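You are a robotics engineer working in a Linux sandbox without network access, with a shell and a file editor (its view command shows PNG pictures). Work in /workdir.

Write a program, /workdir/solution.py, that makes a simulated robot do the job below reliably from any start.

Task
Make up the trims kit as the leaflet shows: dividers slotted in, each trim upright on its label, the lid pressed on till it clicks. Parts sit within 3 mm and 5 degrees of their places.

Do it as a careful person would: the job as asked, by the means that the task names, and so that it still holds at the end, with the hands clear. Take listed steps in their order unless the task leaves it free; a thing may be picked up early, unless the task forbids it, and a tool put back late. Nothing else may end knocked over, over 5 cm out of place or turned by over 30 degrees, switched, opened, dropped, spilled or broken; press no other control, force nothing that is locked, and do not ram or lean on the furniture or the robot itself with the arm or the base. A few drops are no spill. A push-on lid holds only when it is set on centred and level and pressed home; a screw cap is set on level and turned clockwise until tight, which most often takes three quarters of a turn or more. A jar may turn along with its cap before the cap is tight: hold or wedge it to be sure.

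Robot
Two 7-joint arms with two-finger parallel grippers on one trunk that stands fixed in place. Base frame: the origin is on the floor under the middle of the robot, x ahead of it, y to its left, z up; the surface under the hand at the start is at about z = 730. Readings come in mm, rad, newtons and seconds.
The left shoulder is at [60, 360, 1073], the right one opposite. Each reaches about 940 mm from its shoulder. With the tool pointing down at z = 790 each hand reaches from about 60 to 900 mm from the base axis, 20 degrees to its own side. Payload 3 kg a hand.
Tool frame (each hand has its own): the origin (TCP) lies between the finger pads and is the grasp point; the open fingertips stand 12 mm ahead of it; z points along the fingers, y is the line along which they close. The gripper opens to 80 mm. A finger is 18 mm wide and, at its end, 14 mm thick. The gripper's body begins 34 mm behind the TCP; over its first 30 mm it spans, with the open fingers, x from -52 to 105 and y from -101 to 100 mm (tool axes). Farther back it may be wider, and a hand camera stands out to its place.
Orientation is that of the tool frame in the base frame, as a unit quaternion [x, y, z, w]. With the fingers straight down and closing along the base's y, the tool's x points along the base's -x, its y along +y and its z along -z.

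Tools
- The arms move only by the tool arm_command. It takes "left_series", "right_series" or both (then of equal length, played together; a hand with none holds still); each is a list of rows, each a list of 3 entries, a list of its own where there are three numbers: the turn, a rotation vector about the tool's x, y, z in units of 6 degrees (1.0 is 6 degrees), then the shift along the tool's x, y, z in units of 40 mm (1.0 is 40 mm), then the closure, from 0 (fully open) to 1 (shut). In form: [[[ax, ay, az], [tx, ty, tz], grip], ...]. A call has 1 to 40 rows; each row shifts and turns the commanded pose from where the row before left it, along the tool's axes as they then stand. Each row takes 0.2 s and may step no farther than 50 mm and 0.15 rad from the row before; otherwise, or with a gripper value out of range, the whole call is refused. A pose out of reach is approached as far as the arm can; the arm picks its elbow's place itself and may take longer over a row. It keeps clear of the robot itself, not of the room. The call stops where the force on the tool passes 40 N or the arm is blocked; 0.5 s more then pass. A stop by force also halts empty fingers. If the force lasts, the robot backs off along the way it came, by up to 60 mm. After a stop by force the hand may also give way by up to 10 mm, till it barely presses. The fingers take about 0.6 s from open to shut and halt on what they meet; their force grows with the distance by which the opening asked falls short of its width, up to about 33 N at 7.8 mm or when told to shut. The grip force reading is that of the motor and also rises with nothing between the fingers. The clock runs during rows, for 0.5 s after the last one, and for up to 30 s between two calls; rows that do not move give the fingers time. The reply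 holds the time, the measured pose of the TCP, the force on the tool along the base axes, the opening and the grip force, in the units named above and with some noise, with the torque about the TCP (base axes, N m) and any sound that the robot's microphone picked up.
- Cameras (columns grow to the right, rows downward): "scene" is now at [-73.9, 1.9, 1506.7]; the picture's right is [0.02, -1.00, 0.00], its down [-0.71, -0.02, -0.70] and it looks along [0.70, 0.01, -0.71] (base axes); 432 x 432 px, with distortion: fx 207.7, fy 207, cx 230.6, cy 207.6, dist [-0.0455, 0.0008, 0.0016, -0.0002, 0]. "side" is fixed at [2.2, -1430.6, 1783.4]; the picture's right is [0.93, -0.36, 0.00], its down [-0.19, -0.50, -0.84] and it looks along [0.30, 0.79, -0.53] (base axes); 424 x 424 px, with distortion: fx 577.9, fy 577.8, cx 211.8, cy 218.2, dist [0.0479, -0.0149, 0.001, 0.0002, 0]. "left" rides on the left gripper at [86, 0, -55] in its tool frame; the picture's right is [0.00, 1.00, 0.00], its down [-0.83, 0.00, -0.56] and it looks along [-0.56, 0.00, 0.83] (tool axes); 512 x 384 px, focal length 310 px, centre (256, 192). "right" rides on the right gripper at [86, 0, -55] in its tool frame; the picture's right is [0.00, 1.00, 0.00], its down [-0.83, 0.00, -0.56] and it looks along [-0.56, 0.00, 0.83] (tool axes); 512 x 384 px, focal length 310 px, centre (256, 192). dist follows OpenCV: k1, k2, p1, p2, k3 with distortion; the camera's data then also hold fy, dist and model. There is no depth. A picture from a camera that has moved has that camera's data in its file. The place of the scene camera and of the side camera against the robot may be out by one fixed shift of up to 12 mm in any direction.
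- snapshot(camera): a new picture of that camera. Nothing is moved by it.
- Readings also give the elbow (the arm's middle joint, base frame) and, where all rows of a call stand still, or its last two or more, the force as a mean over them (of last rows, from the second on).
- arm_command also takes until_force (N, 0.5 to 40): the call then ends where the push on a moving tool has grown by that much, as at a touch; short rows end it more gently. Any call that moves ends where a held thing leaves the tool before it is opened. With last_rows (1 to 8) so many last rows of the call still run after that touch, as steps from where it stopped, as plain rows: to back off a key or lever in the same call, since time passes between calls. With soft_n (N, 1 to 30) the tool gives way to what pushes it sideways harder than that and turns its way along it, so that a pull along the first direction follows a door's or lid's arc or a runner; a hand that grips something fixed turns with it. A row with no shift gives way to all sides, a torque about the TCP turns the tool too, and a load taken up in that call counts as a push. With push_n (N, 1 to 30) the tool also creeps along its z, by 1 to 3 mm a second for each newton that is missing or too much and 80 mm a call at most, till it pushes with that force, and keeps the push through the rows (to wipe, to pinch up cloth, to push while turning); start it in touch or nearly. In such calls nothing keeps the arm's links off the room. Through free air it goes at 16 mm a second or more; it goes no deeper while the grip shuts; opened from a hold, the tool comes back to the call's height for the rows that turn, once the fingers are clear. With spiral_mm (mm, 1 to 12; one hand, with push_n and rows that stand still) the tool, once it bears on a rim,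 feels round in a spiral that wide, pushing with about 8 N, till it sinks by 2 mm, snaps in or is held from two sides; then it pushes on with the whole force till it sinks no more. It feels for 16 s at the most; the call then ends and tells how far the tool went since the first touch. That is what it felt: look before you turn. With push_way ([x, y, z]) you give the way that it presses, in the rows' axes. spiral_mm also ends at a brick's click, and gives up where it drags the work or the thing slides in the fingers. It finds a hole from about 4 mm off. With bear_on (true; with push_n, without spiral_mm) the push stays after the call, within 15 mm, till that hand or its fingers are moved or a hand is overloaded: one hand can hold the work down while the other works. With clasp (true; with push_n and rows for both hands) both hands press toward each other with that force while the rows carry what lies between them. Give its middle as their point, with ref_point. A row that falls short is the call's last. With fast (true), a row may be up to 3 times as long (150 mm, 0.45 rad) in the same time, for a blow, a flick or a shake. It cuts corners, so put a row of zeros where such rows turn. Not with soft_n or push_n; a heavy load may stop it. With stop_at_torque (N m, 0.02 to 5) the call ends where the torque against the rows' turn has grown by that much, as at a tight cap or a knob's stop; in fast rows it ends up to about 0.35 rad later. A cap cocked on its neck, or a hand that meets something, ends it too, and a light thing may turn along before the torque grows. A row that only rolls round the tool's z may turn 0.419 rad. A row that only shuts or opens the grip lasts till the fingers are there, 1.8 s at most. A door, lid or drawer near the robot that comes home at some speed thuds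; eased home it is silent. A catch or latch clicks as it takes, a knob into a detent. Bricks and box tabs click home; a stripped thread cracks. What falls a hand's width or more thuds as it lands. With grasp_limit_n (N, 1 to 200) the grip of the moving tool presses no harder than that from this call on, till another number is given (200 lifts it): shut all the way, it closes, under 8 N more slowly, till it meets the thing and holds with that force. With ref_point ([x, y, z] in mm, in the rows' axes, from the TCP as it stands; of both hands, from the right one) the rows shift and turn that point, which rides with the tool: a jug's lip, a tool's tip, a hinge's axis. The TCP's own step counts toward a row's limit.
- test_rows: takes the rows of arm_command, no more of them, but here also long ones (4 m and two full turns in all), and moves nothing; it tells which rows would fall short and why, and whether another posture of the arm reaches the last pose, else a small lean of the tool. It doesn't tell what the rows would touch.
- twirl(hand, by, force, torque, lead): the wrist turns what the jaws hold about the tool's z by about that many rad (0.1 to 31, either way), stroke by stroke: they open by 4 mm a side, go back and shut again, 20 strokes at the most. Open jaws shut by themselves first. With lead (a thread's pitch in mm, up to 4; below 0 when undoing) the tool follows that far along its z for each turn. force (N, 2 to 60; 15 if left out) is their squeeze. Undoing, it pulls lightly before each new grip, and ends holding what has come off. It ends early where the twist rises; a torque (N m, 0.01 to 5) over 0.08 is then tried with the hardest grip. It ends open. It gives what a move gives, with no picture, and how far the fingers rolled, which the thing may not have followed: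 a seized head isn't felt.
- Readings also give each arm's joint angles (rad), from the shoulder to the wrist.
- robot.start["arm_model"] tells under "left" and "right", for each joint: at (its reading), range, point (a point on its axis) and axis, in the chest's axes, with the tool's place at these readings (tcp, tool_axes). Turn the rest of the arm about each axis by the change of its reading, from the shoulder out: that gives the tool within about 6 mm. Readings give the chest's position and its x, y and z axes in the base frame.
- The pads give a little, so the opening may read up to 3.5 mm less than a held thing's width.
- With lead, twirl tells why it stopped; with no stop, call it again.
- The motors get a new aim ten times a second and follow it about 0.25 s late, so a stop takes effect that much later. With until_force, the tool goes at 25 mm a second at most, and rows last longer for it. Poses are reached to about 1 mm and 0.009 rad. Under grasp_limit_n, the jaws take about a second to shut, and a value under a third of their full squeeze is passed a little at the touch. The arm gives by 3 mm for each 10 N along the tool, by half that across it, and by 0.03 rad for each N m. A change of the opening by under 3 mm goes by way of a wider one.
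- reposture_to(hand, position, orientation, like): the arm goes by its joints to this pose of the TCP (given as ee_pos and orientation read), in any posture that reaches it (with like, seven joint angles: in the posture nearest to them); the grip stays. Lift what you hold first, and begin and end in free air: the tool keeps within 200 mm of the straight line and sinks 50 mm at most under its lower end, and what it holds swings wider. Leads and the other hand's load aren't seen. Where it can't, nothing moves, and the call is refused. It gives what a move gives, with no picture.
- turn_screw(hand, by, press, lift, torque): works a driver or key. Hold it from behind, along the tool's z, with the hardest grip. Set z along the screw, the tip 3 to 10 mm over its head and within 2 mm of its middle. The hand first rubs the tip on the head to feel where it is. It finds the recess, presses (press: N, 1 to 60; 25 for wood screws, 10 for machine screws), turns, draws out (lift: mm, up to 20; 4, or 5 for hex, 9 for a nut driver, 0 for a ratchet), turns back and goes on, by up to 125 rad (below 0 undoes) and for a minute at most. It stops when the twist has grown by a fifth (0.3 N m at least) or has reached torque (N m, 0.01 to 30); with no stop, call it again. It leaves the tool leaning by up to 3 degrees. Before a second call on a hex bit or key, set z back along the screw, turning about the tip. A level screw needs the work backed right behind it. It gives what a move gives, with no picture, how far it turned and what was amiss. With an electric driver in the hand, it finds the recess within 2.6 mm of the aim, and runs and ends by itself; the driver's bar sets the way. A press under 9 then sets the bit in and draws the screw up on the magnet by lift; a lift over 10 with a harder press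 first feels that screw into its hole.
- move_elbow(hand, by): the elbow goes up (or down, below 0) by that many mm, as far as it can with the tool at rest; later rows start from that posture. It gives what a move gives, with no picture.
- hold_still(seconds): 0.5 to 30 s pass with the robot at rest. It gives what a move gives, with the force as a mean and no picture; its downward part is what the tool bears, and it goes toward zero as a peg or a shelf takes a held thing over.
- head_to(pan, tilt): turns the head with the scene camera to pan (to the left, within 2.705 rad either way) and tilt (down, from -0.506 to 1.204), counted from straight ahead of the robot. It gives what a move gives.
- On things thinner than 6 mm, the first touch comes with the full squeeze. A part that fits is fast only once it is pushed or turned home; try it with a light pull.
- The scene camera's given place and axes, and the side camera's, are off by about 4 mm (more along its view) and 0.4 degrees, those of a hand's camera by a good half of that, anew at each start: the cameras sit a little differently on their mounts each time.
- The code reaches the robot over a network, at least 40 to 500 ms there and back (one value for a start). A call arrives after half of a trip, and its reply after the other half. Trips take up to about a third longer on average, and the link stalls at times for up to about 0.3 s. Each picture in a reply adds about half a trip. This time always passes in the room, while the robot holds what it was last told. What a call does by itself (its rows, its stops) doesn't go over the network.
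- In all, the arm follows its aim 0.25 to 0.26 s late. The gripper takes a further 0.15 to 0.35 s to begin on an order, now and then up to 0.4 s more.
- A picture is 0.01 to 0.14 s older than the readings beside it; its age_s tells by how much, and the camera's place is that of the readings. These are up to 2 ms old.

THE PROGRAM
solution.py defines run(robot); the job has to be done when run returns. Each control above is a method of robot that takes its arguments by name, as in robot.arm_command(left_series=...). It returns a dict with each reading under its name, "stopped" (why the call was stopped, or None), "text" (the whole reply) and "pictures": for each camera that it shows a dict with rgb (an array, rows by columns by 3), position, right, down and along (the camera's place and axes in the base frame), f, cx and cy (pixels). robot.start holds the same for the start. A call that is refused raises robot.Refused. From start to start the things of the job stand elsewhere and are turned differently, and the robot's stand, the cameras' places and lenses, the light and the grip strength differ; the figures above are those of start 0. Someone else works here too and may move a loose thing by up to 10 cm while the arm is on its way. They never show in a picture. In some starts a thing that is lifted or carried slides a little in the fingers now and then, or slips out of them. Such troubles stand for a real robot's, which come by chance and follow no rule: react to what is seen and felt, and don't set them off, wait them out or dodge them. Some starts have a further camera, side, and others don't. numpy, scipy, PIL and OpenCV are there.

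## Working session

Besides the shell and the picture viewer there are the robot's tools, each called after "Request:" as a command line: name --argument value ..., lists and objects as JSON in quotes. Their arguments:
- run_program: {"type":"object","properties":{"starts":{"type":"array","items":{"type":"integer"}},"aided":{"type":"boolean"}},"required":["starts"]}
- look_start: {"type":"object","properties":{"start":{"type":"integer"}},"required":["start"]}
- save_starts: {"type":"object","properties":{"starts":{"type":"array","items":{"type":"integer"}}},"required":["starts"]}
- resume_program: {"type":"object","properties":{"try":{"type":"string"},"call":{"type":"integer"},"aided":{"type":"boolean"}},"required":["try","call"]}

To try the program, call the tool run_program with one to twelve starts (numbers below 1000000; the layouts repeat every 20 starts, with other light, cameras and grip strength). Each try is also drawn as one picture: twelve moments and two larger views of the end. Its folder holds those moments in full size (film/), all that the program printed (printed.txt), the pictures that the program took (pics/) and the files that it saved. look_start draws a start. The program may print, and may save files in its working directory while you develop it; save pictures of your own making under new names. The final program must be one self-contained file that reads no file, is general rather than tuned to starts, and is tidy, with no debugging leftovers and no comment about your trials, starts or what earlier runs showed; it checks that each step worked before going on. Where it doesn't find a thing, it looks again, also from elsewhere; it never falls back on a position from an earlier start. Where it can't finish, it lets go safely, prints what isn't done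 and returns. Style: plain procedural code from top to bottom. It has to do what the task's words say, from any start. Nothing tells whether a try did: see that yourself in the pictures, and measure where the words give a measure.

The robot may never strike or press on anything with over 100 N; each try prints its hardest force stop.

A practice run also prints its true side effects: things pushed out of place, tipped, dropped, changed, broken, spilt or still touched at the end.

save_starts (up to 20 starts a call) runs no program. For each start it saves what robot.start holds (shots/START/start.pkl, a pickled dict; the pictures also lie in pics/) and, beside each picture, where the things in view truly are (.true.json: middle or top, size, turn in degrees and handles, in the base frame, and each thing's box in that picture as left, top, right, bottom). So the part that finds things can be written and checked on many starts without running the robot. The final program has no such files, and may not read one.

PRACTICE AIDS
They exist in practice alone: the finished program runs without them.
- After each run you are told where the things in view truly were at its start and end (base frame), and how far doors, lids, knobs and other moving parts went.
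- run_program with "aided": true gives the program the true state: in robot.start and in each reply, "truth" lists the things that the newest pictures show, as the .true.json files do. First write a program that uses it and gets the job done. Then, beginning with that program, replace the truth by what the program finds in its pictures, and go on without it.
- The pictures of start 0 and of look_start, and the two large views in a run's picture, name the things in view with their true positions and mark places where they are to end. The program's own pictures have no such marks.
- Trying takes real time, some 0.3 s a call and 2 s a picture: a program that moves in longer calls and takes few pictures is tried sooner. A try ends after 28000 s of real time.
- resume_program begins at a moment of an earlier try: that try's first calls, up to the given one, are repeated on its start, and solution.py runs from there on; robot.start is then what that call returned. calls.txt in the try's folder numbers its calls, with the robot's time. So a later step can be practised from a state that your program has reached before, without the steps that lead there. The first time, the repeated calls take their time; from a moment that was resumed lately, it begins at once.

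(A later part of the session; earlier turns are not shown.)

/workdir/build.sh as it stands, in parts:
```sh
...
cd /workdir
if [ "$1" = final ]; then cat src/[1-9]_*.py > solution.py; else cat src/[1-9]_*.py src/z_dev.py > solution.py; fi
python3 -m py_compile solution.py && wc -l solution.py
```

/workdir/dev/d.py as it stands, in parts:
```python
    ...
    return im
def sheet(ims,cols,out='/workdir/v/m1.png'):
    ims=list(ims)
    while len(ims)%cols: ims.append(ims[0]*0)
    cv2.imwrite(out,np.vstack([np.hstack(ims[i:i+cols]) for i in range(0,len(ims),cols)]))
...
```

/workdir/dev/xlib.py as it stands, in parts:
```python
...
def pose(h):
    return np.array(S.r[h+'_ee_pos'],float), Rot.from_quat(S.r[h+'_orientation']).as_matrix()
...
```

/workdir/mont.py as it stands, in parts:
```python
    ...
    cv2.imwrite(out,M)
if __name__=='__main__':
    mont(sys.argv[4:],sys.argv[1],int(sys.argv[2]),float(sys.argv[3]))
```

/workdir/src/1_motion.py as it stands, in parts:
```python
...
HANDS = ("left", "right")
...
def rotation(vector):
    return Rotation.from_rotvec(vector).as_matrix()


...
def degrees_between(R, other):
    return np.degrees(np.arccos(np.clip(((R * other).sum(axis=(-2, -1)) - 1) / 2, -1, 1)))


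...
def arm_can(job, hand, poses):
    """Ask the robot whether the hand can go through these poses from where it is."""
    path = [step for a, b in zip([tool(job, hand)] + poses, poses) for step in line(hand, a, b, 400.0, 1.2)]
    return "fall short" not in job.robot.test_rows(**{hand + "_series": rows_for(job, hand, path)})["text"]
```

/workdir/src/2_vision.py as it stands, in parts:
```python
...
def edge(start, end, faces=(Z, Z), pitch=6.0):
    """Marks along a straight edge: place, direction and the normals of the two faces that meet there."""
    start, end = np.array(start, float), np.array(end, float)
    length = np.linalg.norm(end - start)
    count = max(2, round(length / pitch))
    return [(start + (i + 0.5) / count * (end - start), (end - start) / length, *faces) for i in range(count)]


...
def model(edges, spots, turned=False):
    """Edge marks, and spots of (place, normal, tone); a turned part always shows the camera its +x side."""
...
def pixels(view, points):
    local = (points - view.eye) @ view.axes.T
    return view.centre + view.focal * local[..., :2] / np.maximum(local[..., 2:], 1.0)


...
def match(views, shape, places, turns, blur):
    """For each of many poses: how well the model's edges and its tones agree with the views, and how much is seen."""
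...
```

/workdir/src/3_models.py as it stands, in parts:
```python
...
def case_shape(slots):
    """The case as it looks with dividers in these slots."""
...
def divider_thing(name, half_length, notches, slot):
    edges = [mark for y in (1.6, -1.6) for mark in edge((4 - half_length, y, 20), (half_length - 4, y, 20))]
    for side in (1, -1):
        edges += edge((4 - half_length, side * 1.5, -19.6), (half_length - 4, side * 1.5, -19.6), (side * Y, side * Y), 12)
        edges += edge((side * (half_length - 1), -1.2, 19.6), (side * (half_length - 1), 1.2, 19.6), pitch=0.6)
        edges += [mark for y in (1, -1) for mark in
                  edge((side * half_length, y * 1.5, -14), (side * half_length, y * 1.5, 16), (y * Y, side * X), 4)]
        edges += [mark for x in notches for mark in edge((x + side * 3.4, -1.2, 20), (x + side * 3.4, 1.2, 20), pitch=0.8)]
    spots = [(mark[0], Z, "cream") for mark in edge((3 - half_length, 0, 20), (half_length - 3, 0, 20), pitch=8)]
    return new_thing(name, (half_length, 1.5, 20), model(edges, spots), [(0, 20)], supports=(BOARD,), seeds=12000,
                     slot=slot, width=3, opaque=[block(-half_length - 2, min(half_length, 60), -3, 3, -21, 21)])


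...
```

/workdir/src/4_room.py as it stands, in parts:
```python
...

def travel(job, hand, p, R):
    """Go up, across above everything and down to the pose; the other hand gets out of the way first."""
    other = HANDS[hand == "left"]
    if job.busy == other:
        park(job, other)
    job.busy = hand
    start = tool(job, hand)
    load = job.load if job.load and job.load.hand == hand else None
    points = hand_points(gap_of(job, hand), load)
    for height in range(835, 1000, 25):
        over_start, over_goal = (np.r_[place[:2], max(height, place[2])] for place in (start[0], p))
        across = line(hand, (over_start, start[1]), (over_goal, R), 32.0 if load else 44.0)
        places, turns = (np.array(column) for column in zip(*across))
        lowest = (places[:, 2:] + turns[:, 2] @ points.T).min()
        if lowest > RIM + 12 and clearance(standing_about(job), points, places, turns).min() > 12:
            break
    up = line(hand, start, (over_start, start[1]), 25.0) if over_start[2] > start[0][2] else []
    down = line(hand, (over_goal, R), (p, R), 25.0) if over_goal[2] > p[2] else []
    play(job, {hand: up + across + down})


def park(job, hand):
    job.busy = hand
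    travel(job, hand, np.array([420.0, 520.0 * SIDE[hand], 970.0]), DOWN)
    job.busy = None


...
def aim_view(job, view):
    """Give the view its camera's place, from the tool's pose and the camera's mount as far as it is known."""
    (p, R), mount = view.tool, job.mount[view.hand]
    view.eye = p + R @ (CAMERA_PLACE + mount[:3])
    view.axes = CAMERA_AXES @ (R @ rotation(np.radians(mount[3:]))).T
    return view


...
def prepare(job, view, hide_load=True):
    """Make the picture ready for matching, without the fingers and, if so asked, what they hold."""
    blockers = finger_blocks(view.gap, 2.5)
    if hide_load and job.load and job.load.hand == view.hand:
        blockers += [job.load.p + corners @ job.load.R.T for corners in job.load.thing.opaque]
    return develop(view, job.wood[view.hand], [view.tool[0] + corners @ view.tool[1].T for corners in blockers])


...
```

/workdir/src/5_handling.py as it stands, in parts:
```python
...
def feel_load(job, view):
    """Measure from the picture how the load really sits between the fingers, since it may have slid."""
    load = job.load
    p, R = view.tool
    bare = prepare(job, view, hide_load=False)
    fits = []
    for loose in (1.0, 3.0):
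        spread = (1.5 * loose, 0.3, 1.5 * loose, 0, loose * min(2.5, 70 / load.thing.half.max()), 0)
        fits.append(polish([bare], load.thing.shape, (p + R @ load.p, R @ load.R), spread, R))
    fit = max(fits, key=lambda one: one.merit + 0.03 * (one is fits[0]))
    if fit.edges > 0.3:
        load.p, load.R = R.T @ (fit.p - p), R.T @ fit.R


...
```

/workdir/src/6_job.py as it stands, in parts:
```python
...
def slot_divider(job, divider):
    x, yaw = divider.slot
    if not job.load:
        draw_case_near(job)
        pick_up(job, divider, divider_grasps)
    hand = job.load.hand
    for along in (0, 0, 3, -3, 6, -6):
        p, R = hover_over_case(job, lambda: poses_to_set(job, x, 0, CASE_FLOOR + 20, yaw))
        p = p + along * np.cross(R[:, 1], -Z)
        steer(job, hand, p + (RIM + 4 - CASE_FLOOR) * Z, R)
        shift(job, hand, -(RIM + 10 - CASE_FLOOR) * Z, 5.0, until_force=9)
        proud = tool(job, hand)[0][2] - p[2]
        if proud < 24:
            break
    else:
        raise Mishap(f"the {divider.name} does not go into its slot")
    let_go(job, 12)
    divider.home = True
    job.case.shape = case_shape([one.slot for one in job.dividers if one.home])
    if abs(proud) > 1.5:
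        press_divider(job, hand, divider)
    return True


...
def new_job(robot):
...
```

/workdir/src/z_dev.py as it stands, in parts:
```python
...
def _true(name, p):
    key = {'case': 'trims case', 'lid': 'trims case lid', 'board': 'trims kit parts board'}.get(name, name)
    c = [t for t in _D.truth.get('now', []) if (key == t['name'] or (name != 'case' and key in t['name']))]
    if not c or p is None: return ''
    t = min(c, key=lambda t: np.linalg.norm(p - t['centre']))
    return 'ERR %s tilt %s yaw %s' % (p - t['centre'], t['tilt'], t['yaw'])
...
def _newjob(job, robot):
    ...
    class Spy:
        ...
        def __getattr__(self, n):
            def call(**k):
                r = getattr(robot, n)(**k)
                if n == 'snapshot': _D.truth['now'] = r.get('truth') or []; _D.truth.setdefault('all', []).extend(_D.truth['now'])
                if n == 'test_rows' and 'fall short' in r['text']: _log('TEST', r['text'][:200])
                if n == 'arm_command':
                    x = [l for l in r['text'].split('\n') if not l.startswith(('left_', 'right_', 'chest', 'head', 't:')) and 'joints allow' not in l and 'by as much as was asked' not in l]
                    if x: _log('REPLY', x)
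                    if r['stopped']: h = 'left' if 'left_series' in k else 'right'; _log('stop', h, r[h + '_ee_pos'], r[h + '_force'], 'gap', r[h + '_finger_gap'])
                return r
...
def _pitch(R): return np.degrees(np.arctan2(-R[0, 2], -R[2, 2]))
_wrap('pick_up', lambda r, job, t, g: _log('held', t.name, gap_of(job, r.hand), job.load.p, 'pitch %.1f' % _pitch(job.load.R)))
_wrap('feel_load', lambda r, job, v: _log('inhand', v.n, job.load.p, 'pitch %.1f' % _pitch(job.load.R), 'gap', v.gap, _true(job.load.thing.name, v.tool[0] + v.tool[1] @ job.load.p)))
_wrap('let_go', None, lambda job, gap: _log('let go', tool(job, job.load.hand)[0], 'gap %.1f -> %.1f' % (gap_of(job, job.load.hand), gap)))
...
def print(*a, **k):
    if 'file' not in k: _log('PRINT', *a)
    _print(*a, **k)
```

```bash
cd /workdir && cat runs/009_start1/log.txt | cut -c1-260; ls runs/009_start1; cat runs/009_start4/log.txt | cut -c1-260 | tail -32
```

```text
   21  see case [1, 2] True [680.4 -38.6 756. ] tilt 0 yaw -90.1 ['e0.59 t0.47 s3.10', 'e0.16 t0.18 s3.22 x'] ERR [2.4 1.4 0. ] tilt 0 yaw -90.0
   21  see leaflet [1, 2] True [999.4 -40.9 844. ] tilt 28 yaw -0.3 ['e0.92 t0.47 s1.62', 'e0.68 t0.45 s0.57'] 
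   45  TEST right hand would fall short: row 2 (row 2: the arm would meet the other arm; short by 58.0 mm and 0.07 rad; no clear posture reaches the last pose from here; it does with the tool turned by [0.471, 0.
   45  TEST right hand would fall short: row 2 (row 2: the arm would meet the other arm; short by 80.0 mm and 0.087 rad; no clear posture reaches the last pose from here; it does with the tool turned by [0.489, 0
   64  mount {'left': [-2.06, 0.07, 3.6, -0.08, 0.09, -0.22], 'right': [2.15, 0.24, -0.55, 0.26, 0.13, 0.11]} [677.7 -40.3 756. ]
   64  see leaflet [1, 2] True [996.5 -40.4 844. ] tilt 28 yaw -0.1 ['e0.99 t0.47 s1.61', 'e0.99 t0.47 s1.61', 'e0.71 t0.45 s0.55'] ERR [ 13.5  -0.4 -19. ] tilt 0 yaw -90.0
   64  see lid [1, 2] True [ 800.3 -354.7  752. ] tilt 0 yaw -90.1 ['e0.66 t0.75 s2.13', 'e0.33 t0.53 s0.38 x'] ERR [-0.7  0.3  0. ] tilt 0 yaw -90.0
   64  see long divider [1, 2] True [ 608.  -354.6  758. ] tilt 0 yaw -90.1 ['e0.66 t0.75 s1.53', 'e0.35 t0.54 s2.84 x'] ERR [-0.   0.4  0. ] tilt 0 yaw -90.0
   64  see short divider [1, 2] True [ 670.7 -414.8  758. ] tilt 0 yaw -89.9 ['e0.68 t0.83 s2.57', 'e0.63 t0.80 s3.08'] ERR [-0.3  0.2  0. ] tilt 0 yaw -90.0
   64  see short divider [1, 2] True [ 640.7 -295.   758. ] tilt 0 yaw 90.0 ['e0.63 t0.80 s3.08', 'e0.57 t0.80 s3.14'] ERR [-0.3  0.   0. ] tilt 0 yaw -90.0
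   64  see short divider [1, 2] True [ 700.7 -295.   758. ] tilt 0 yaw 89.9 ['e0.57 t0.80 s3.14', 'e0.40 t0.41 s1.00'] ERR [-0.3  0.   0. ] tilt 0 yaw -90.0
   64  see board [1, 2] True [715.8 254.6 734. ] tilt 0 yaw 2.6 ['e1.09 t0.89 s3.19', 'e0.84 t0.70 s2.71'] ERR [-0.2 -0.4  0. ] tilt 0 yaw -87.0
   64  see board [1, 2] True [ 733.1 -354.8  734. ] tilt 0 yaw 0.1 ['e0.84 t0.70 s2.71', 'e0.44 t0.67 s3.10'] ERR [ 0.1  0.2 -6. ] tilt 0 yaw -90.0
   64  see red spool [1, 2] True [900.9 218.1 744. ] tilt 90 yaw -175.0 ['e0.65 t0.56 s2.18', 'e0.79 t0.20 s2.02 x'] ERR [ 0.9 -0.9  0. ] tilt 90 yaw 96.0
   64  see size label roll [1, 2] True [793.3  96.  745. ] tilt 0 yaw -116.4 ['e0.80 t0.75 s1.97'] ERR [ 0.3 -0.   0. ] tilt 0 yaw 112.0
   64  see orange button pot [1, 2] True [690.6 195.5 756. ] tilt 0 yaw -143.6 ['e0.67 t0.70 s3.07', 'e0.40 t0.21 s0.62 x'] ERR [0.6 0.5 0. ] tilt 0 yaw 93.0
   64  see blue spool [1, 2] True [454.9 288.9 749. ] tilt 0 yaw -156.9 ['e0.78 t0.64 s2.08', 'e0.79 t0.21 s2.02 x'] ERR [-0.1 -0.1  0. ] tilt 0 yaw -62.0
   64  see needle tube [1, 2] True [812.7 -42.7 749.5] tilt 0 yaw 86.2 ['e0.74 t0.53 s2.66', 'e0.30 t0.40 s2.50 x'] ERR [-0.3 -0.7  0.5] tilt 0 yaw 152.0
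   64  see pink spool [1, 2] True [609.3 284.  757. ] tilt 0 yaw 178.8 ['e0.82 t0.66 s1.26', 'e0.79 t0.23 s2.02 x'] ERR [0.3 0.  0. ] tilt 0 yaw -87.0
   64  see purple button pot [1, 2] True [681.4 355.  756. ] tilt 0 yaw 72.3 ['e0.73 t0.66 s4.12', 'e0.60 t0.16 s2.88 x'] ERR [ 0.4 -0.   0. ] tilt 0 yaw -87.0
   64  see white spool [1, 2] True [476.5 -10.8 749. ] tilt 0 yaw -70.8 ['e0.79 t0.72 s2.02', 'e0.45 t0.67 s2.12'] ERR [-0.5  0.2  0. ] tilt 0 yaw 143.0
   64  see press stud tin [1, 2] True [ 547.9 -105.9  744. ] tilt 0 yaw -68.5 ['e0.70 t0.73 s3.02', 'e0.19 t0.77 s1.14 x'] ERR [-0.1  0.1  0. ] tilt 0 yaw 76.0
   64  see elastic roll [1, 2] True [729.8 437.7 745. ] tilt 0 yaw -108.9 ['e0.92 t0.57 s1.61', 'e0.63 t0.57 s0.19'] ERR [ 0.8 -0.3  0. ] tilt 0 yaw -57.0
   64  SLOT_DIVIDER long divider cpu 69
   64   plan 4 ('right', array([ 608. , -339.6,  773. ]), 'lean 0 gap 11 cost 7', '')
  100   see long divider [19] True [ 607.8 -354.7  758. ] tilt 0 yaw -90.0 ['e0.94 t0.66 s0.48'] ERR [-0.2  0.3  0. ] tilt 0 yaw -90.0
  100   plan 4 ('right', array([ 607.8, -339.7,  773. ]), 'lean 0 gap 11 cost 7', '')
  109   held long divider 2.3 [15.4 -0.  15.5] pitch -0.2
  113   inhand 20 [22.7  0.1 21.4] pitch -0.5 gap 2.3 ERR [-0.6 -7.3 -5.7] tilt 0 yaw -90.0
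  113   see case [20] True [677.6 -40.4 756. ] tilt 0 yaw -90.1 ['e0.90 t0.61 s0.45'] ERR [-0.4 -0.4  0. ] tilt 0 yaw -90.0
  117   stop right [677.3, -19.4, 797.3] [0.7, -1.1, -0.1] gap 3.1
  120   let go [677.3 -19.4 797.3] gap 3.1 -> 12.0
  130   stop right [678.1, -113.7, 796.9] [0.0, 0.4, 0.8] gap 0.0
  132   fingertips [ 677.5 -113.   776. ] 784.4
  134   REPLY ['stops so far: 1, the hardest at 42 N', 'stopped in row 2 (right hand): the force on the tool passed its limit at 42 N (the readings are from after the stop); the commanded pose is now the measured one']
  134   stop right [687.4, 33.2, 821.8] [-0.1, 0.4, -0.7] gap 1.0
  135  PRINT stopped in row 2 (right hand): the force on the tool passed its limit at 42 N (the readings are from after the stop); the commanded pose is now the measured one; trying again
  135  SLOT_DIVIDER long divider cpu 70
  135   plan 4 None
  135  PRINT no hand can get at the long divider; trying again
  135  SLOT_DIVIDER long divider cpu 70
  135   FIND_AGAIN right long divider cpu 70
  135    REPLY ['stops so far: 1, the hardest at 42 N']
  138    see long divider [21] True [683.9 106.  758. ] tilt 0 yaw -96.6 ['e0.31 t0.68 s0.41 x', 'e0.41 t0.47 s0.22'] ERR [ -7.1 141.   -3. ] tilt 90 yaw -93.0
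  138   plan 4 None
  138  PRINT no hand can get at the long divider; trying again
  138  SLOT_DIVIDER long divider cpu 70
  138   FIND_AGAIN left long divider cpu 70
  138    TEST left hand would fall short: row 2 (row 2: the arm would meet the other arm; short by 56.0 mm and 0.14 rad; no clear posture reaches the last pose from here; it does with the tool turned by [-0.244, -0
  138    TEST left hand would fall short: row 2 (row 2: the arm would meet the other arm; short by 68.0 mm and 0.175 rad; no clear posture reaches the last pose from here; it does with the tool turned by [-0.192, -
  138    REPLY ['stops so far: 1, the hardest at 42 N']
  143    REPLY ['stops so far: 1, the hardest at 42 N']
  146    see long divider [22] False [683.9 106.  758. ] tilt 0 yaw -96.6 ['e0.31 t0.34 s0.58 x'] ERR [ -7.1 141.   -3. ] tilt 90 yaw -93.0
  146    REPLY ['stops so far: 1, the hardest at 42 N']
  152    see long divider [23] False [683.9 106.  758. ] tilt 0 yaw -96.6 ['e0.28 t0.56 s0.70 x', 'e0.20 t0.59 s0.73 x'] ERR [ -7.1 141.   -3. ] tilt 90 yaw -93.0
  152    REPLY ['stops so far: 1, the hardest at 42 N']
  160    see long divider [24] True [711.6 -36.6 758. ] tilt 0 yaw -90.6 ['e0.38 t0.60 s0.72', 'e0.33 t0.51 s0.40 x'] ERR [20.6 -1.6 -3. ] tilt 90 yaw -93.0
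  160   plan 4 None
  160  PRINT no hand can get at the long divider; trying again
  160  SLOT_DIVIDER long divider cpu 73
  160   FIND_AGAIN right long divider cpu 73
  160    TEST right hand would fall short: row 2 (row 2: the arm would meet the other arm; short by 44.0 mm and 0.105 rad; no clear posture reaches the last pose from here; it does with the tool turned by [0.227, 0
  160    REPLY ['stops so far: 1, the hardest at 42 N']
  166    REPLY ['stops so far: 1, the hardest at 42 N']
  170    see long divider [25] True [707.7 -42.  758. ] tilt 0 yaw 87.1 ['e0.42 t0.60 s0.52', 'e0.23 t0.67 s0.80 x'] ERR [16.7 -7.  -3. ] tilt 90 yaw -93.0
  170   plan 4 None
  170  PRINT no hand can get at the long divider; trying again
  170  REPLY ['stops so far: 1, the hardest at 42 N']
  175  PRINT Not done: the short divider is not in place; the short divider is not in place; the short divider is not in place; the needle tube is not in place; the blue spool is not in place; the red spool is not in place; the white spool is not in place; the
calls.txt
film
film.png
log.txt
pics
printed.txt
solution.py
v001.pkl
v002.pkl
v003.pkl
v004.pkl
v005.pkl
v006.pkl
v007.pkl
v008.pkl
v009.pkl
v010.pkl
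v011.pkl
v012.pkl
v013.pkl
v014.pkl
v015.pkl
v016.pkl
v017.pkl
v018.pkl
v019.pkl
v020.pkl
v021.pkl
v022.pkl
v023.pkl
v024.pkl
v025.pkl
  106   plan 4 ('right', array([ 558.2, -489. ,  773. ]), 'lean 0 gap 11 cost 7', '')
  118   held long divider 2.6 [14.3  0.  14.4] pitch -0.2
  123   inhand 20 [22.2 -0.  20.7] pitch -0.8 gap 2.5 ERR [-6.4 -0.2 -6.5] tilt 0 yaw -176.0
  123   see case [20] True [ 480.6 -253.5  756. ] tilt 0 yaw 3.9 ['e0.88 t0.56 s0.43'] ERR [-0.4 -0.5  0. ] tilt 0 yaw 4.0
  128   stop right [503.1, -251.9, 796.3] [-0.5, -0.9, 2.0] gap 2.6
  131   let go [ 503.1 -251.9  796.3] gap 2.6 -> 12.0
  138   REPLY ['stops so far: 1, the hardest at 51 N', 'stopped in row 5 (right hand): the force on the tool passed its limit at 51 N (the readings are from after the stop); the commanded pose is now the measured one']
  138   stop right [554.3, -246.3, 826.8] [1.7, -0.7, 4.9] gap 0.1
  139  PRINT stopped in row 5 (right hand): the force on the tool passed its limit at 51 N (the readings are from after the stop); the commanded pose is now the measured one; trying again
  139  SLOT_DIVIDER long divider cpu 62
  139   plan 4 None
  139  PRINT no hand can get at the long divider; trying again
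  139  SLOT_DIVIDER long divider cpu 62
  139   FIND_AGAIN right long divider cpu 62
  139    REPLY ['stops so far: 1, the hardest at 51 N']
  143    see long divider [21] True [ 490.8 -248.2  758. ] tilt 0 yaw 6.4 ['e0.55 t0.47 s0.80'] ERR [ -0.2   4.8 -21. ] tilt 12 yaw -176.0
  143   plan 4 None
  143  PRINT no hand can get at the long divider; trying again
  143  SLOT_DIVIDER long divider cpu 63
  143   FIND_AGAIN right long divider cpu 63
  143    REPLY ['stops so far: 1, the hardest at 51 N']
  146    see long divider [22] True [ 490.4 -248.8  758. ] tilt 0 yaw -173.7 ['e0.56 t0.49 s0.80'] ERR [ -0.6   4.2 -21. ] tilt 12 yaw -176.0
  146   plan 4 None
  146  PRINT no hand can get at the long divider; trying again
  146  SLOT_DIVIDER long divider cpu 64
  146   FIND_AGAIN right long divider cpu 64
  146    REPLY ['stops so far: 1, the hardest at 51 N']
  148    see long divider [23] True [ 489.9 -248.9  758. ] tilt 0 yaw 6.3 ['e0.56 t0.49 s0.80'] ERR [ -1.1   4.1 -21. ] tilt 12 yaw -176.0
  148   plan 4 None
  148  PRINT no hand can get at the long divider; trying again
  148  REPLY ['stops so far: 1, the hardest at 51 N']
  153  PRINT Not done: the short divider is not in place; the short divider is not in place; the short divider is not in place; the needle tube is not in place; the blue spool is not in place; the red spool is not in place; the white spool is not in place; the
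```

View /workdir/runs/009_start1/film.png

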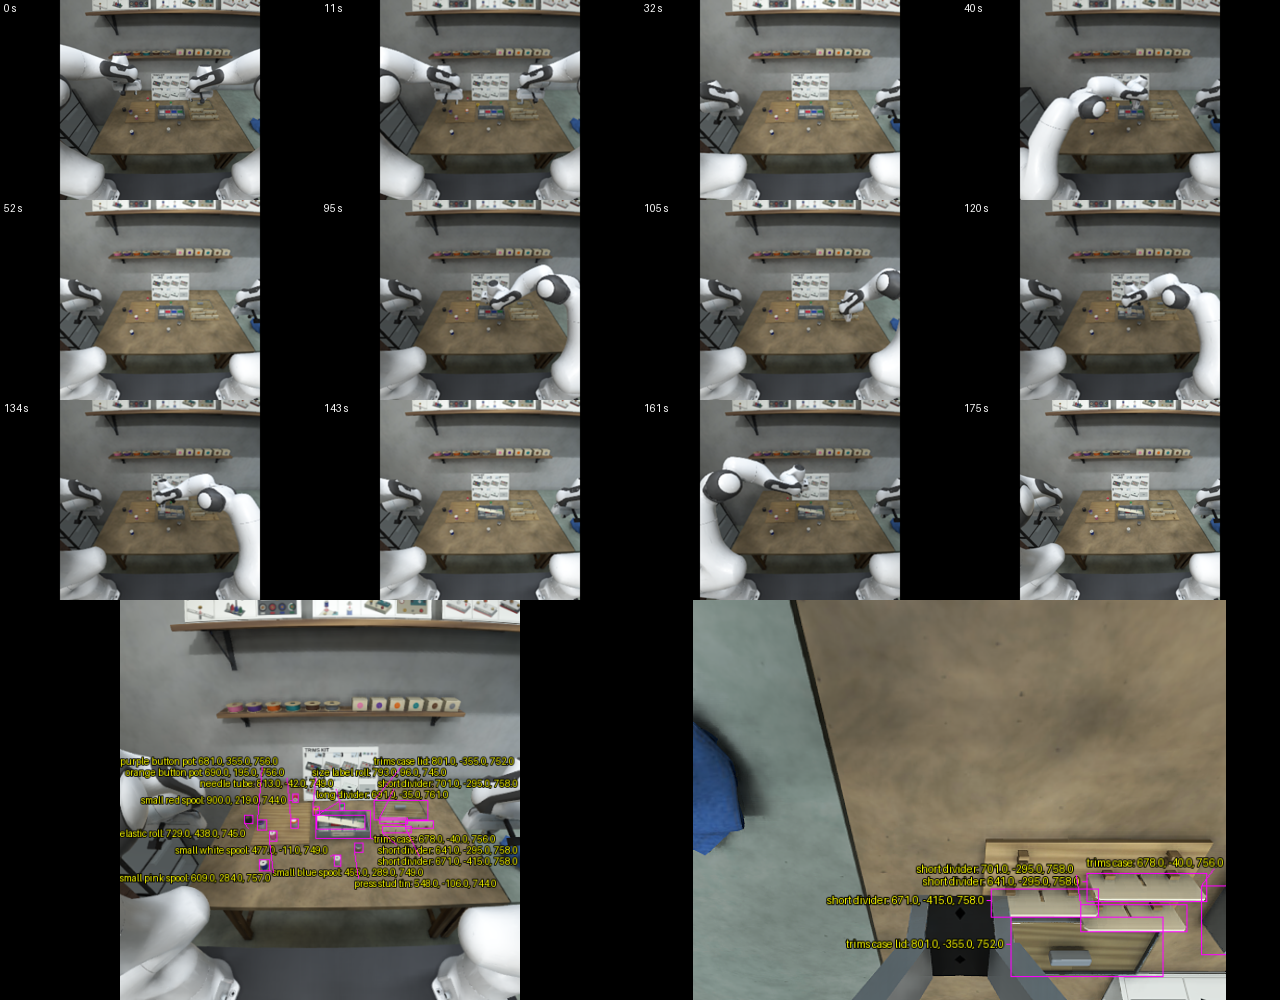

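```bash
cd /workdir && cat > dev/e.py <<'EOF'
"""Offline helpers on the real program's code."""
import sys, pickle, glob, importlib.util, numpy as np, cv2
from types import SimpleNamespace
src = ''.join(open(f).read() for f in sorted(glob.glob('/workdir/src/[1-9]_*.py')))
exec(src, globals())
np.set_printoptions(suppress=True, precision=1, linewidth=200)
def load(run, n, hide_load=True):
    d = pickle.load(open(f'/workdir/runs/{run}/v{n:03d}.pkl', 'rb'))
    job = new_job(SimpleNamespace(start={}))
    job.mount, job.wood = d['mount'], d['wood']
    if not job.wood or n <= 18:
        last = pickle.load(open(sorted(glob.glob(f'/workdir/runs/{run}/v*.pkl'))[-1], 'rb'))
        job.mount, job.wood = last['mount'], last['wood']
    for t, (name, p, R, home) in zip(job.things, d['things']): t.p, t.R, t.home = p, R, home
    job.case.shape = case_shape([one.slot for one in job.dividers if one.home])
    if d['load']:
        h, name, p, R = d['load'][:4]
        cands = [t for t in job.things if t.name == name and not t.home]
        job.load = SimpleNamespace(hand=h, thing=cands[0], p=p, R=R)
    rgb = cv2.imdecode(d['jpg'], 1)
    v = aim_view(job, SimpleNamespace(hand=d['hand'], rgb=rgb, focal=d['focal'], centre=(np.array(rgb.shape[1::-1]) - 1) / 2, tool=d['tool'], gap=d['gap'], n=n, truth=d['truth']))
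    return job, prepare(job, v, hide_load)
def thing(job, name): return next(t for t in job.things if t.name == name)
def truth(v, name):
    key = {'case': 'trims case', 'lid': 'trims case lid'}.get(name, name)
    return [t for t in v.truth if key == t['name'] or (name != 'case' and key in t['name'])]
def draw(v, items, scale=2, crop=None):
    im = cv2.resize(v.rgb, None, fx=scale, fy=scale, interpolation=cv2.INTER_CUBIC)
    for shape, p, R, col in items:
        if shape.turned:
            e = R.T @ (v.eye - p); R = R @ rotation(Z * np.arctan2(e[1], e[0]))
        e = R.T @ (v.eye - p); n = shape.count
        face = np.maximum(*(((e - shape.points[:n]) * f[:n]).sum(1) for f in shape.faces)) > 0
        for u in pixels(v, p + shape.points[:n][face] @ R.T):
            cv2.circle(im, tuple(int(x) for x in np.clip((u + 0.5) * scale - 0.5, -999, 9999).round()), 1, col, -1)
    if crop is not None: x0, y0, x1, y1 = (int(c * scale) for c in crop); im = im[max(y0,0):y1, max(x0,0):x1]
    return im
def sheet(ims, cols=2, out='/workdir/v/m1.png'):
    h = max(i.shape[0] for i in ims); w = max(i.shape[1] for i in ims)
    rows = (len(ims) + cols - 1) // cols
    S = np.zeros((rows * h, cols * w, 3), np.uint8)
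    for k, i in enumerate(ims): S[k // cols * h:k // cols * h + i.shape[0], k % cols * w:k % cols * w + i.shape[1]] = i
    cv2.imwrite(out, S[..., ::-1])
if __name__ == '__main__':
    run = sys.argv[1]; ns = [int(a) for a in sys.argv[2:]]
    ims = []
    for n in ns:
        d = pickle.load(open(f'/workdir/runs/{run}/v{n:03d}.pkl', 'rb')); im = cv2.imdecode(d['jpg'], 1).copy()
        if len(ns) <= 2: im = cv2.resize(im, None, fx=1.5, fy=1.5, interpolation=cv2.INTER_CUBIC)
        cv2.putText(im, str(n), (4, 16), 0, 0.6, (255, 255, 0), 2); ims.append(im)
    sheet(ims, 2 if len(ims) <= 4 else 3)
EOF
cat > /tmp/t.py <<'EOF'
import sys; sys.path.insert(0,'/workdir/dev')
from e import *
ims=[]
for run in ('009_start1','009_start4'):
    job,v=load(run,20,False); L=job.load; p,R=v.tool
    ims.append(draw(v,[(L.thing.shape,p+R@L.p,R@L.R,(255,0,0))],2.5,(156,0,356,384)))
    print(L.p, match([v],L.thing.shape,(p+R@L.p)[None],(R@L.R)[None],0))
    feel_load(job,v)
    print(L.p, match([v],L.thing.shape,(p+R@L.p)[None],(R@L.R)[None],0))
    ims.append(draw(v,[(L.thing.shape,p+R@L.p,R@L.R,(0,255,0))],2.5,(156,0,356,384)))
sheet(ims,4)
EOF
python3 /tmp/t.py
```

```text
[15.4 -0.  15.5] (array([0.5]), array([0.6]), array([0.1]))
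[13.3  0.1 23.8] (array([0.7]), array([0.6]), array([0.2]))
[14.3  0.  14.4] (array([0.3]), array([0.3]), array([0.1]))
[22.3 -0.1 20.7] (array([0.7]), array([0.4]), array([0.1]))
```

View /workdir/v/m1.png

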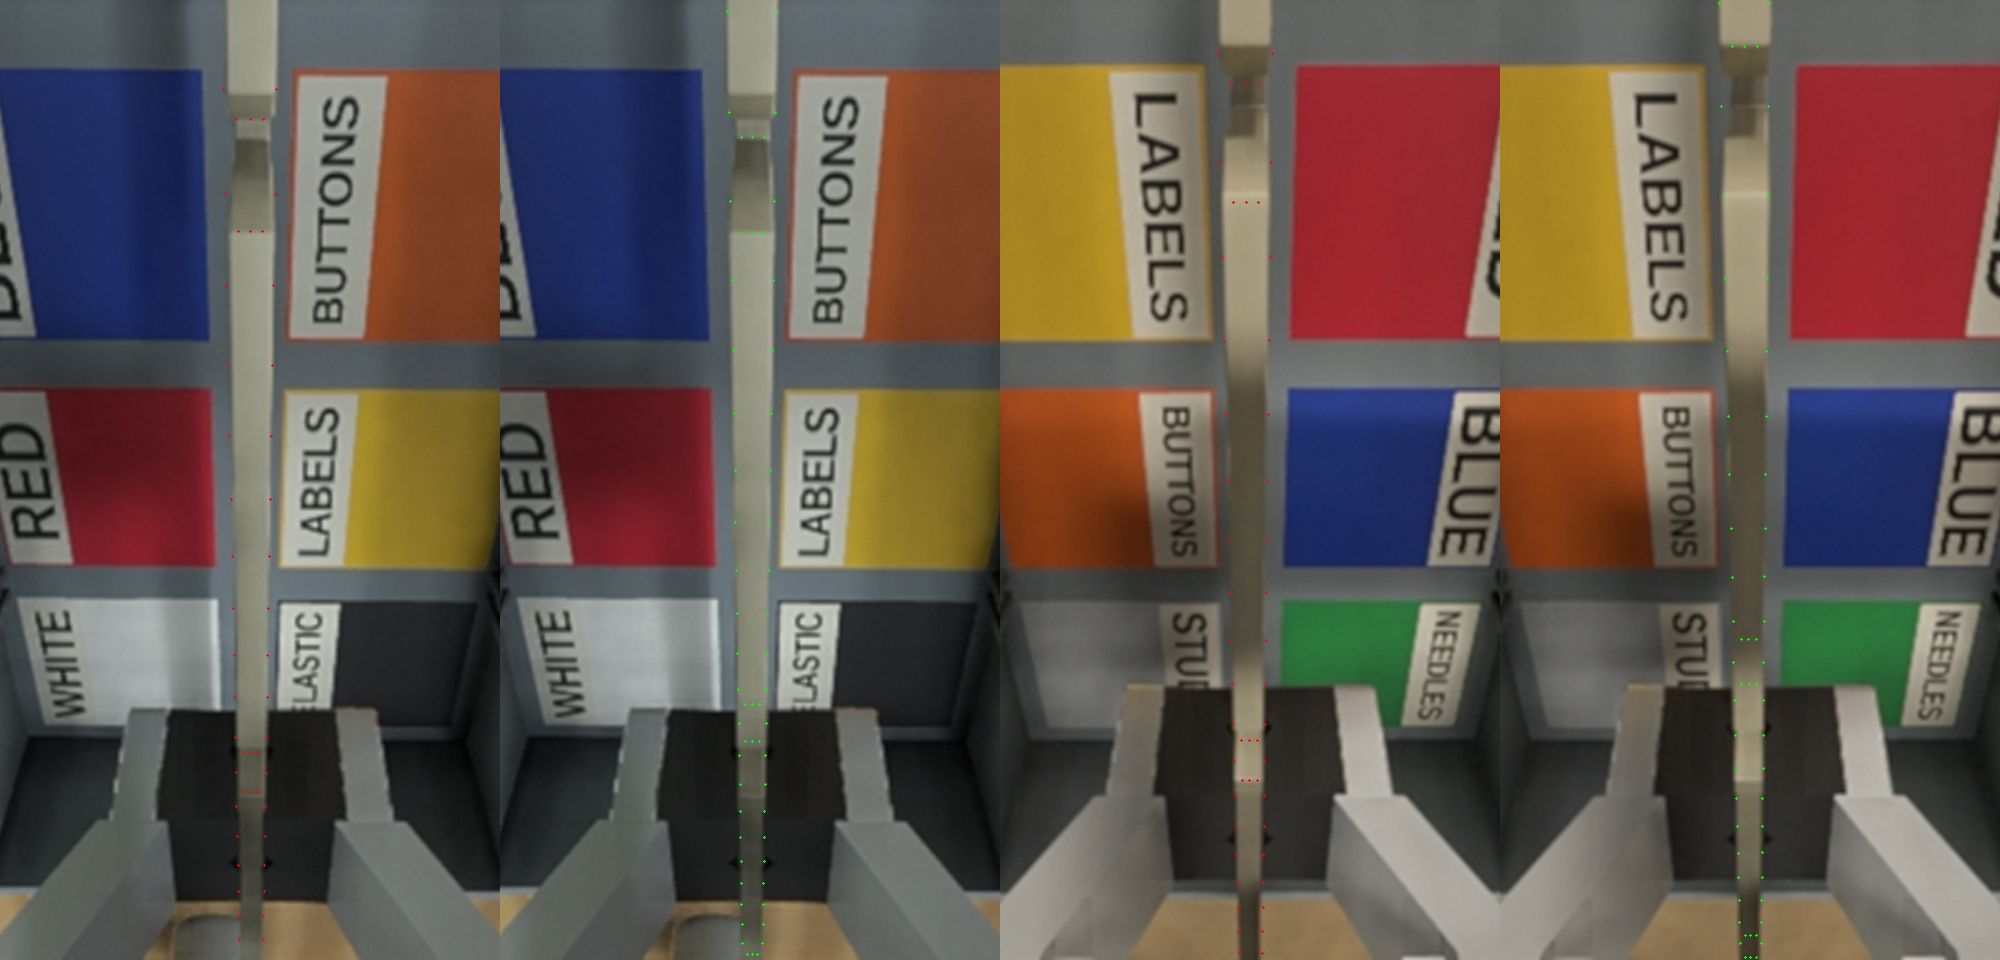

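```bash
cd /workdir && cat > /tmp/t.py <<'EOF'
import sys; sys.path.insert(0,'/workdir/dev')
from e import *
for run in ('009_start1','009_start4'):
    job,v=load(run,20,False); L=job.load; p,R=v.tool
    P,Q=p+R@L.p,R@L.R
    sgn=np.sign(L.R[0,0])
    print(run, L.p, sgn)
    def sc(edges):
        sh=model(edges,[((0,0,20),Z,'cream')]); return match([v],sh,P[None],Q[None],0)[0][0]
    for x0,x1 in ((66,72),(35,55),(5,30)):
        out=[]
        for s in (1,-1):
            ws=np.arange(0.6,2.2,0.05); r=[sc(edge((sgn*x0,s*w,20),(sgn*x1,s*w,20),pitch=1)) for w in ws]; out.append((ws[np.argmax(r)].round(2),max(r).round(2)))
        print(x0,x1,out)
    xs=np.arange(-8,70,0.1); r=np.array([sc(edge((sgn*x,-1,20),(sgn*x,1,20),pitch=.3)) for x in xs])
    print([(xs[i].round(1),r[i].round(2)) for i in range(1,len(r)-1) if r[i]>r[i-1] and r[i]>r[i+1] and r[i]>0.1])
    print(truth(v,'long divider'))
EOF
python3 /tmp/t.py; sed -n 1,200p dev/d.py | head -60; ls runs/00[578]_start1 | head -80
```

```text
009_start1 [15.4 -0.  15.5] 1.0
66 72 [(np.float64(1.25), np.float64(1.21)), (np.float64(1.55), np.float64(1.25))]
35 55 [(np.float64(1.35), np.float64(1.13)), (np.float64(1.6), np.float64(1.13))]
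5 30 [(np.float64(1.15), np.float64(0.87)), (np.float64(1.55), np.float64(0.74))]
[(np.float64(57.6), np.float64(0.91)), (np.float64(60.9), np.float64(0.38)), (np.float64(63.3), np.float64(0.99)), (np.float64(64.4), np.float64(0.84)), (np.float64(65.8), np.float64(1.08))]
[{'name': 'long divider', 'centre': [677.0, -39.0, 814.0], 'size': [242.0, 3.0, 40.0], 'yaw': -90.0, 'tilt': 0, 'foot_top_z': [794.0, 834.0]}]
009_start4 [14.3  0.  14.4] -1.0
66 72 [(np.float64(1.5), np.float64(0.95)), (np.float64(1.45), np.float64(0.88))]
35 55 [(np.float64(1.45), np.float64(1.07)), (np.float64(1.45), np.float64(0.79))]
5 30 [(np.float64(1.35), np.float64(0.97)), (np.float64(1.5), np.float64(0.59))]
[(np.float64(44.8), np.float64(0.26)), (np.float64(45.6), np.float64(0.16)), (np.float64(57.8), np.float64(0.34)), (np.float64(58.3), np.float64(0.37)), (np.float64(61.5), np.float64(0.69)), (np.float64(64.9), np.float64(0.19)), (np.float64(66.4), np.float64(1.18))]
[{'name': 'long divider', 'centre': [479.0, -254.0, 813.0], 'size': [242.0, 3.0, 40.0], 'yaw': -176.0, 'tilt': 0, 'foot_top_z': [793.0, 833.0]}]
import sys,glob,time,os
os.environ.setdefault('OPENBLAS_NUM_THREADS','1')
exec(open('/workdir/dev/a_motion.py').read()); exec(open('/workdir/dev/b_vision.py').read()); exec(open('/workdir/dev/c_models.py').read())
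STARTS=(21,22,25,26,27,33)
def load(f): return pickle.load(open(f,'rb'))
def Rz(deg): return rotation([0,0,np.radians(deg)])
def woodof(pics):
    v=[]
    for p in pics:
        t=tones_of(p['rgb'])[40:250,60:450].reshape(-1,3); v.append(t)
    return np.median(np.concatenate(v),0)[1:]
def box(x0,x1,y0,y1,z0,z1): return np.array([(x,y,z) for x in(x0,x1) for y in(y0,y1) for z in(z0,z1)],float)
def fingers(pose,gap):
    out=[]
    for s in(1,-1):
        g=gap/2
        for b in (box(-11,11,s*(g-1.5),s*(g+16),-12,14), np.r_[box(-11,11,s*(g+2),s*(g+17),-6,-6),box(-14,14,s*(g+2),s*(g+28),-36,-22)]):
            out.append(pose[0]+b@pose[1].T)
    return out
def mk(p,d,wood,mask=True):
    v=develop(p['rgb'],p['position'],np.array([p['right'],p['down'],p['along']]),p['f'],wood,fingers(d['pose'],d['gap']) if mask else [])
    v.d=d; v.truth={t['name']:t for t in d['truth']} if d.get('truth') else {}
    return v
def views(s,pat,mask=True):
    W={h:woodof([load(f)[0] for f in glob.glob(f'/workdir/runs/006_start{s}/s?{h}.pkl')]) for h in 'lr'}
    out=[]
    for f in sorted(glob.glob(f'/workdir/runs/006_start{s}/{pat}.pkl')):
        p,d=load(f); v=mk(p,d,W[d['hand'][0]],mask); v.name=f.split('/')[-1][:-4]; out.append(v)
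    return out
def draw(v,items,s=2,crop=None):
    im=cv2.resize(v.rgb[:,:,::-1].copy(),None,fx=s,fy=s,interpolation=cv2.INTER_CUBIC)
    m=cv2.resize(v.tones[...,3],None,fx=s,fy=s)<.5; im[m]=im[m]*.7+np.array([0,0,50])
    for shape,p,R in items:
        eye=R.T@(v.eye-p)
        if shape.turned: R=R@rotation([0,0,np.arctan2(eye[1],eye[0])]); eye=R.T@(v.eye-p)
        n=len(shape.faces[0]); fac=np.any([((eye-shape.points[:n])*f).sum(1)>0 for f in shape.faces],0)
        uv=(pixels(v,p+shape.points[:n]@R.T)+.5)*s-.5
        for i,q in enumerate(uv):
            if fac[i] and abs(q).max()<5000: cv2.circle(im,tuple(int(round(x*16)) for x in q),14,(0,255,0) if i<shape.count else (255,0,255),-1,cv2.LINE_AA,4)
    if crop is not None:
        c=(pixels(v,crop[0])+.5)*s; im=cv2.getRectSubPix(im,(crop[1],crop[1]),(float(c[0]),float(c[1])))
    return im
def sheet(ims,cols,out='/workdir/v/m1.png'):
    ims=list(ims)
    while len(ims)%cols: ims.append(ims[0]*0)
    cv2.imwrite(out,np.vstack([np.hstack(ims[i:i+cols]) for i in range(0,len(ims),cols)]))
def ang(R): return np.degrees(np.arctan2(R[1,0],R[0,0]))
LAB=[['black','yellow','orange','grey'],['white','red','blue','green']]
def case_model(hx=125,hy=69,wall=3,h=52,fl=6,px=61,py=33.75,lx=25,ly=26,band=16,labels=True):
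    e=outline(-hx,hx,-hy,hy,h)+outline(-hx+wall,hx-wall,-hy+wall,hy-wall,h)
    s=[]
    for j,row in enumerate(LAB):
        for i,t in enumerate(row):
            x,y=(i-1.5)*px,(2*j-1)*py
            if labels: e+=outline(x-lx,x+lx,y-ly,y+ly,fl,pitch=8)
            s+=[((x+a,y+b,fl),Z,t) for a in(-15,15) for b in(-17,0)]
    s+=[(m[0],Z,'case') for m in outline(-hx+1.5,hx-1.5,-hy+1.5,hy-1.5,h,pitch=25)]
    return model(e,s)
from scipy.optimize import least_squares
A0=np.array([[0,1,0],[-.8262,0,-.5634],[-.5634,0,.8262]]); C0=np.array([86.,0,-55])
runs/005_start1:
a0.pkl
a0.png
a1.pkl
a1.png
a2.pkl
a2.png
a3.pkl
a3.png
a4.pkl
a4.png
a5.pkl
a5.png
b641.pkl
b641.png
b671.pkl
b671.png
b701.pkl
b701.png
c641.pkl
c641.png
c671.pkl
c671.png
c701.pkl
c701.png
calls.txt
d641.pkl
d641.png
d671.pkl
d671.png
d701.pkl
d701.png
film
film.png
l0.pkl
l0.png
l1.pkl
l1.png
l2.pkl
l2.png
l3.pkl
l3.png
l4.pkl
l4.png
l5.pkl
l5.png
pics
printed.txt
solution.py
t0.pkl
t0.png
t1.pkl
t1.png
t2.pkl
t2.png
t3.pkl
t3.png
t4.pkl
t4.png
t5.pkl
t5.png

runs/007_start1:
calls.txt
film
film.png
l0.pkl
l0.png
l1.pkl
l1.png
l2.pkl
l2.png
l3.pkl
l3.png
pics
printed.txt
solution.py

runs/008_start1:
calls.txt
```

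```bash
cd /workdir && python3 - <<'EOF'
import re
def sub(f, a, b, n=1):
    s = open('src/'+f).read(); assert s.count(a) >= 1, (f, a); open('src/'+f, 'w').write(s.replace(a, b) if n == 0 else s.replace(a, b, n))
sub('3_models.py', "for y in (1.6, -1.6) for mark in edge((4 - half_length", "for y in (1.45, -1.45) for mark in edge((4 - half_length")
sub('3_models.py', "edge((x + side * 3.4, -1.2, 20), (x + side * 3.4, 1.2, 20), pitch=0.8)", "edge((x + side * 4.1, -1.1, 20), (x + side * 4.1, 1.1, 20), pitch=0.4)")
sub('5_handling.py', """    if fit.edges > 0.3:
        load.p, load.R = R.T @ (fit.p - p), R.T @ fit.R""", """    seen_p, seen_R = R.T @ (fit.p - p), R.T @ fit.R
    job.dbg = seen_p, seen_R, fit
    if fit.edges > 0.3 and (np.linalg.norm(seen_p - load.p) > 2.5 or degrees_between(seen_R, load.R) > 3) and False:
        load.p, load.R = seen_p, seen_R""")
sub('6_job.py', "if proud < 24:", "if proud < 8:")
sub('4_room.py', """    other = HANDS[hand == "left"]
    if job.busy == other:
        park(job, other)
    job.busy = hand
""", """    take_turn(job, hand)
""")
sub('4_room.py', """def travel(job, hand, p, R):
    \"\"\"Go up, across above everything and down to the pose; the other hand gets out of the way first.\"\"\"
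""", """def take_turn(job, hand):
    \"\"\"One hand works at a time; the other one gets out of its way.\"\"\"
    if job.busy not in (None, hand):
        park(job, job.busy)
    job.busy = hand


def travel(job, hand, p, R):
    \"\"\"Go up, across above everything and down to the pose.\"\"\"
""")
sub('4_room.py', """    job.busy = hand
    travel(job, hand, np.array([420.0""", """    travel(job, hand, np.array([420.0""")
sub('1_motion.py', """    path = [step for a, b in zip([tool""", """    take_turn(job, hand)
    path = [step for a, b in zip([tool""")
sub('z_dev.py', "job.load.p, 'pitch %.1f' % _pitch(job.load.R), 'gap', v.gap,", "job.load.p, 'pitch %.1f' % _pitch(job.load.R), 'SEEN', job.dbg[0] - job.load.p, '%.1f e%.2f' % (_pitch(job.dbg[1]) - _pitch(job.load.R), job.dbg[2].edges), 'gap', v.gap,")
sub('z_dev.py', "and 'joints allow' not in l", "and 'joints allow' not in l and 'stops so far' not in l")
EOF
./build.sh
```

```text
1308 solution.py
```

Request:
run_program --starts '[1,4]' --aided true

```text
start 1: the program ran to its end; ended at 378 s after 273 calls; force stops 0; side effects: none; picture: runs/010_start1/film.png
truly, at the start (base frame, mm): trims case middle [678.0, -40.0, 756.0], turned -90.0 degrees; long divider middle [608.0, -355.0, 758.0], turned -90.0 degrees; short divider middle [641.0, -295.0, 758.0], turned -90.0 degrees; short divider middle [671.0, -415.0, 758.0], turned -90.0 degrees; short divider middle [701.0, -295.0, 758.0], turned -90.0 degrees; small white spool middle [477.0, -11.0, 749.0], turned 143.0 degrees; small red spool middle [900.0, 219.0, 744.0], turned 96.0 degrees; small blue spool middle [455.0, 289.0, 749.0], turned -62.0 degrees; needle tube middle [813.0, -42.0, 749.0], turned 152.0 degrees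; elastic roll middle [729.0, 438.0, 745.0], turned -57.0 degrees; size label roll middle [793.0, 96.0, 745.0], turned 112.0 degrees; orange button pot middle [690.0, 195.0, 756.0], turned 93.0 degrees; press stud tin middle [548.0, -106.0, 744.0], turned 76.0 degrees; trims case lid middle [801.0, -355.0, 752.0], turned -90.0 degrees; small pink spool middle [609.0, 284.0, 757.0], turned -87.0 degrees; trims kit parts board middle [733.0, -355.0, 740.0], turned -90.0 degrees
truly, at the end (base frame, mm): trims case middle [598.0, -358.0, 756.0], turned -72.0 degrees; long divider middle [597.0, -358.0, 756.0], turned -72.0 degrees; short divider middle [639.0, -555.0, 758.0], turned -72.0 degrees; short divider middle [630.0, -387.0, 737.0], turned -71.0 degrees; short divider middle [697.0, -537.0, 758.0], turned -72.0 degrees; small white spool middle [477.0, -11.0, 749.0], turned 143.0 degrees; small red spool middle [900.0, 219.0, 744.0], turned 96.0 degrees; small blue spool middle [455.0, 289.0, 749.0], turned -62.0 degrees; needle tube middle [813.0, -42.0, 749.0], turned 152.0 degrees; elastic roll middle [729.0, 438.0, 745.0], turned -57.0 degrees; size label roll middle [793.0, 96.0, 745.0], turned 112.0 degrees; orange button pot middle [690.0, 195.0, 756.0], turned 93.0 degrees; press stud tin middle [549.0, -107.0, 744.0], turned 75.0 degrees; trims case lid middle [808.0, -557.0, 752.0], turned -71.0 degrees; small pink spool middle [609.0, 284.0, 757.0], turned -87.0 degrees; purple button pot middle [681.0, 355.0, 756.0], turned -87.0 degrees
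the short divider does not go into its slot; trying again
the short divider does not go into its slot; trying again
the short divider does not go into its slot; trying again
the short divider does not go into its slot; trying again
the short divider does not go into its slot; trying again
Not done: the short divider is not in place; the short divider is not in place; the short divider is not in place; the needle tube is not in place; the blue spool is not in place; the red spool is not in place; the white spool is not in place; the press stud tin is not in place; the orange button pot is not in place; the size label roll is not in place; the elastic roll is not in place; the lid is not in place

start 4: the program ran to its end; ended at 1720 s after 881 calls; force stops 0; side effects: none; picture: runs/010_start4/film.png
truly, at the start (base frame, mm): trims case middle [481.0, -253.0, 756.0], turned 4.0 degrees; long divider middle [558.0, -505.0, 758.0], turned -90.0 degrees; short divider middle [591.0, -445.0, 758.0], turned -90.0 degrees; short divider middle [621.0, -565.0, 758.0], turned -90.0 degrees; short divider middle [651.0, -445.0, 758.0], turned -90.0 degrees; small white spool middle [746.0, 14.0, 757.0], turned -90.0 degrees; small red spool middle [788.0, 18.0, 757.0], turned -179.0 degrees; small blue spool middle [725.0, 188.0, 757.0], turned -105.0 degrees; needle tube middle [653.0, 46.0, 757.0], turned -11.0 degrees; elastic roll middle [493.0, -108.0, 745.0], turned 132.0 degrees; size label roll middle [464.0, 33.0, 745.0], turned -121.0 degrees; orange button pot middle [481.0, 165.0, 748.0], turned 110.0 degrees; press stud tin middle [507.0, 300.0, 744.0], turned 132.0 degrees; trims case lid middle [751.0, -505.0, 752.0], turned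 -90.0 degrees; small pink spool middle [578.0, 159.0, 757.0], turned -90.0 degrees; trims kit parts board middle [683.0, -505.0, 740.0], turned -90.0 degrees
truly, at the end (base frame, mm): trims case middle [558.0, -284.0, 756.0], turned 9.0 degrees; long divider middle [558.0, -284.0, 756.0], turned -171.0 degrees; short divider middle [498.0, -293.0, 756.0], turned -81.0 degrees; short divider middle [618.0, -275.0, 756.0], turned -81.0 degrees; short divider middle [559.0, -284.0, 756.0], turned -81.0 degrees; small white spool middle [463.0, -266.0, 755.0], turned -147.0 degrees; small red spool middle [370.0, -147.0, 749.0], turned -150.0 degrees; small blue spool middle [609.0, -122.0, 749.0], turned 125.0 degrees; needle tube middle [644.0, -237.0, 755.0], turned -52.0 degrees; elastic roll middle [473.0, -332.0, 751.0], turned 106.0 degrees; size label roll middle [533.0, -322.0, 751.0], turned -163.0 degrees; orange button pot middle [594.0, -313.0, 754.0], turned 69.0 degrees; press stud tin middle [654.0, -304.0, 750.0], turned 55.0 degrees; trims case lid middle [751.0, -505.0, 752.0], turned -90.0 degrees; trims kit parts board middle [683.0, -505.0, 740.0], turned -90.0 degrees; purple button pot middle [653.0, 227.0, 756.0], turned -90.0 degrees
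no hand can get at the red spool; trying again
Not done: the blue spool is not in place; the red spool is not in place; the lid is not in place
```

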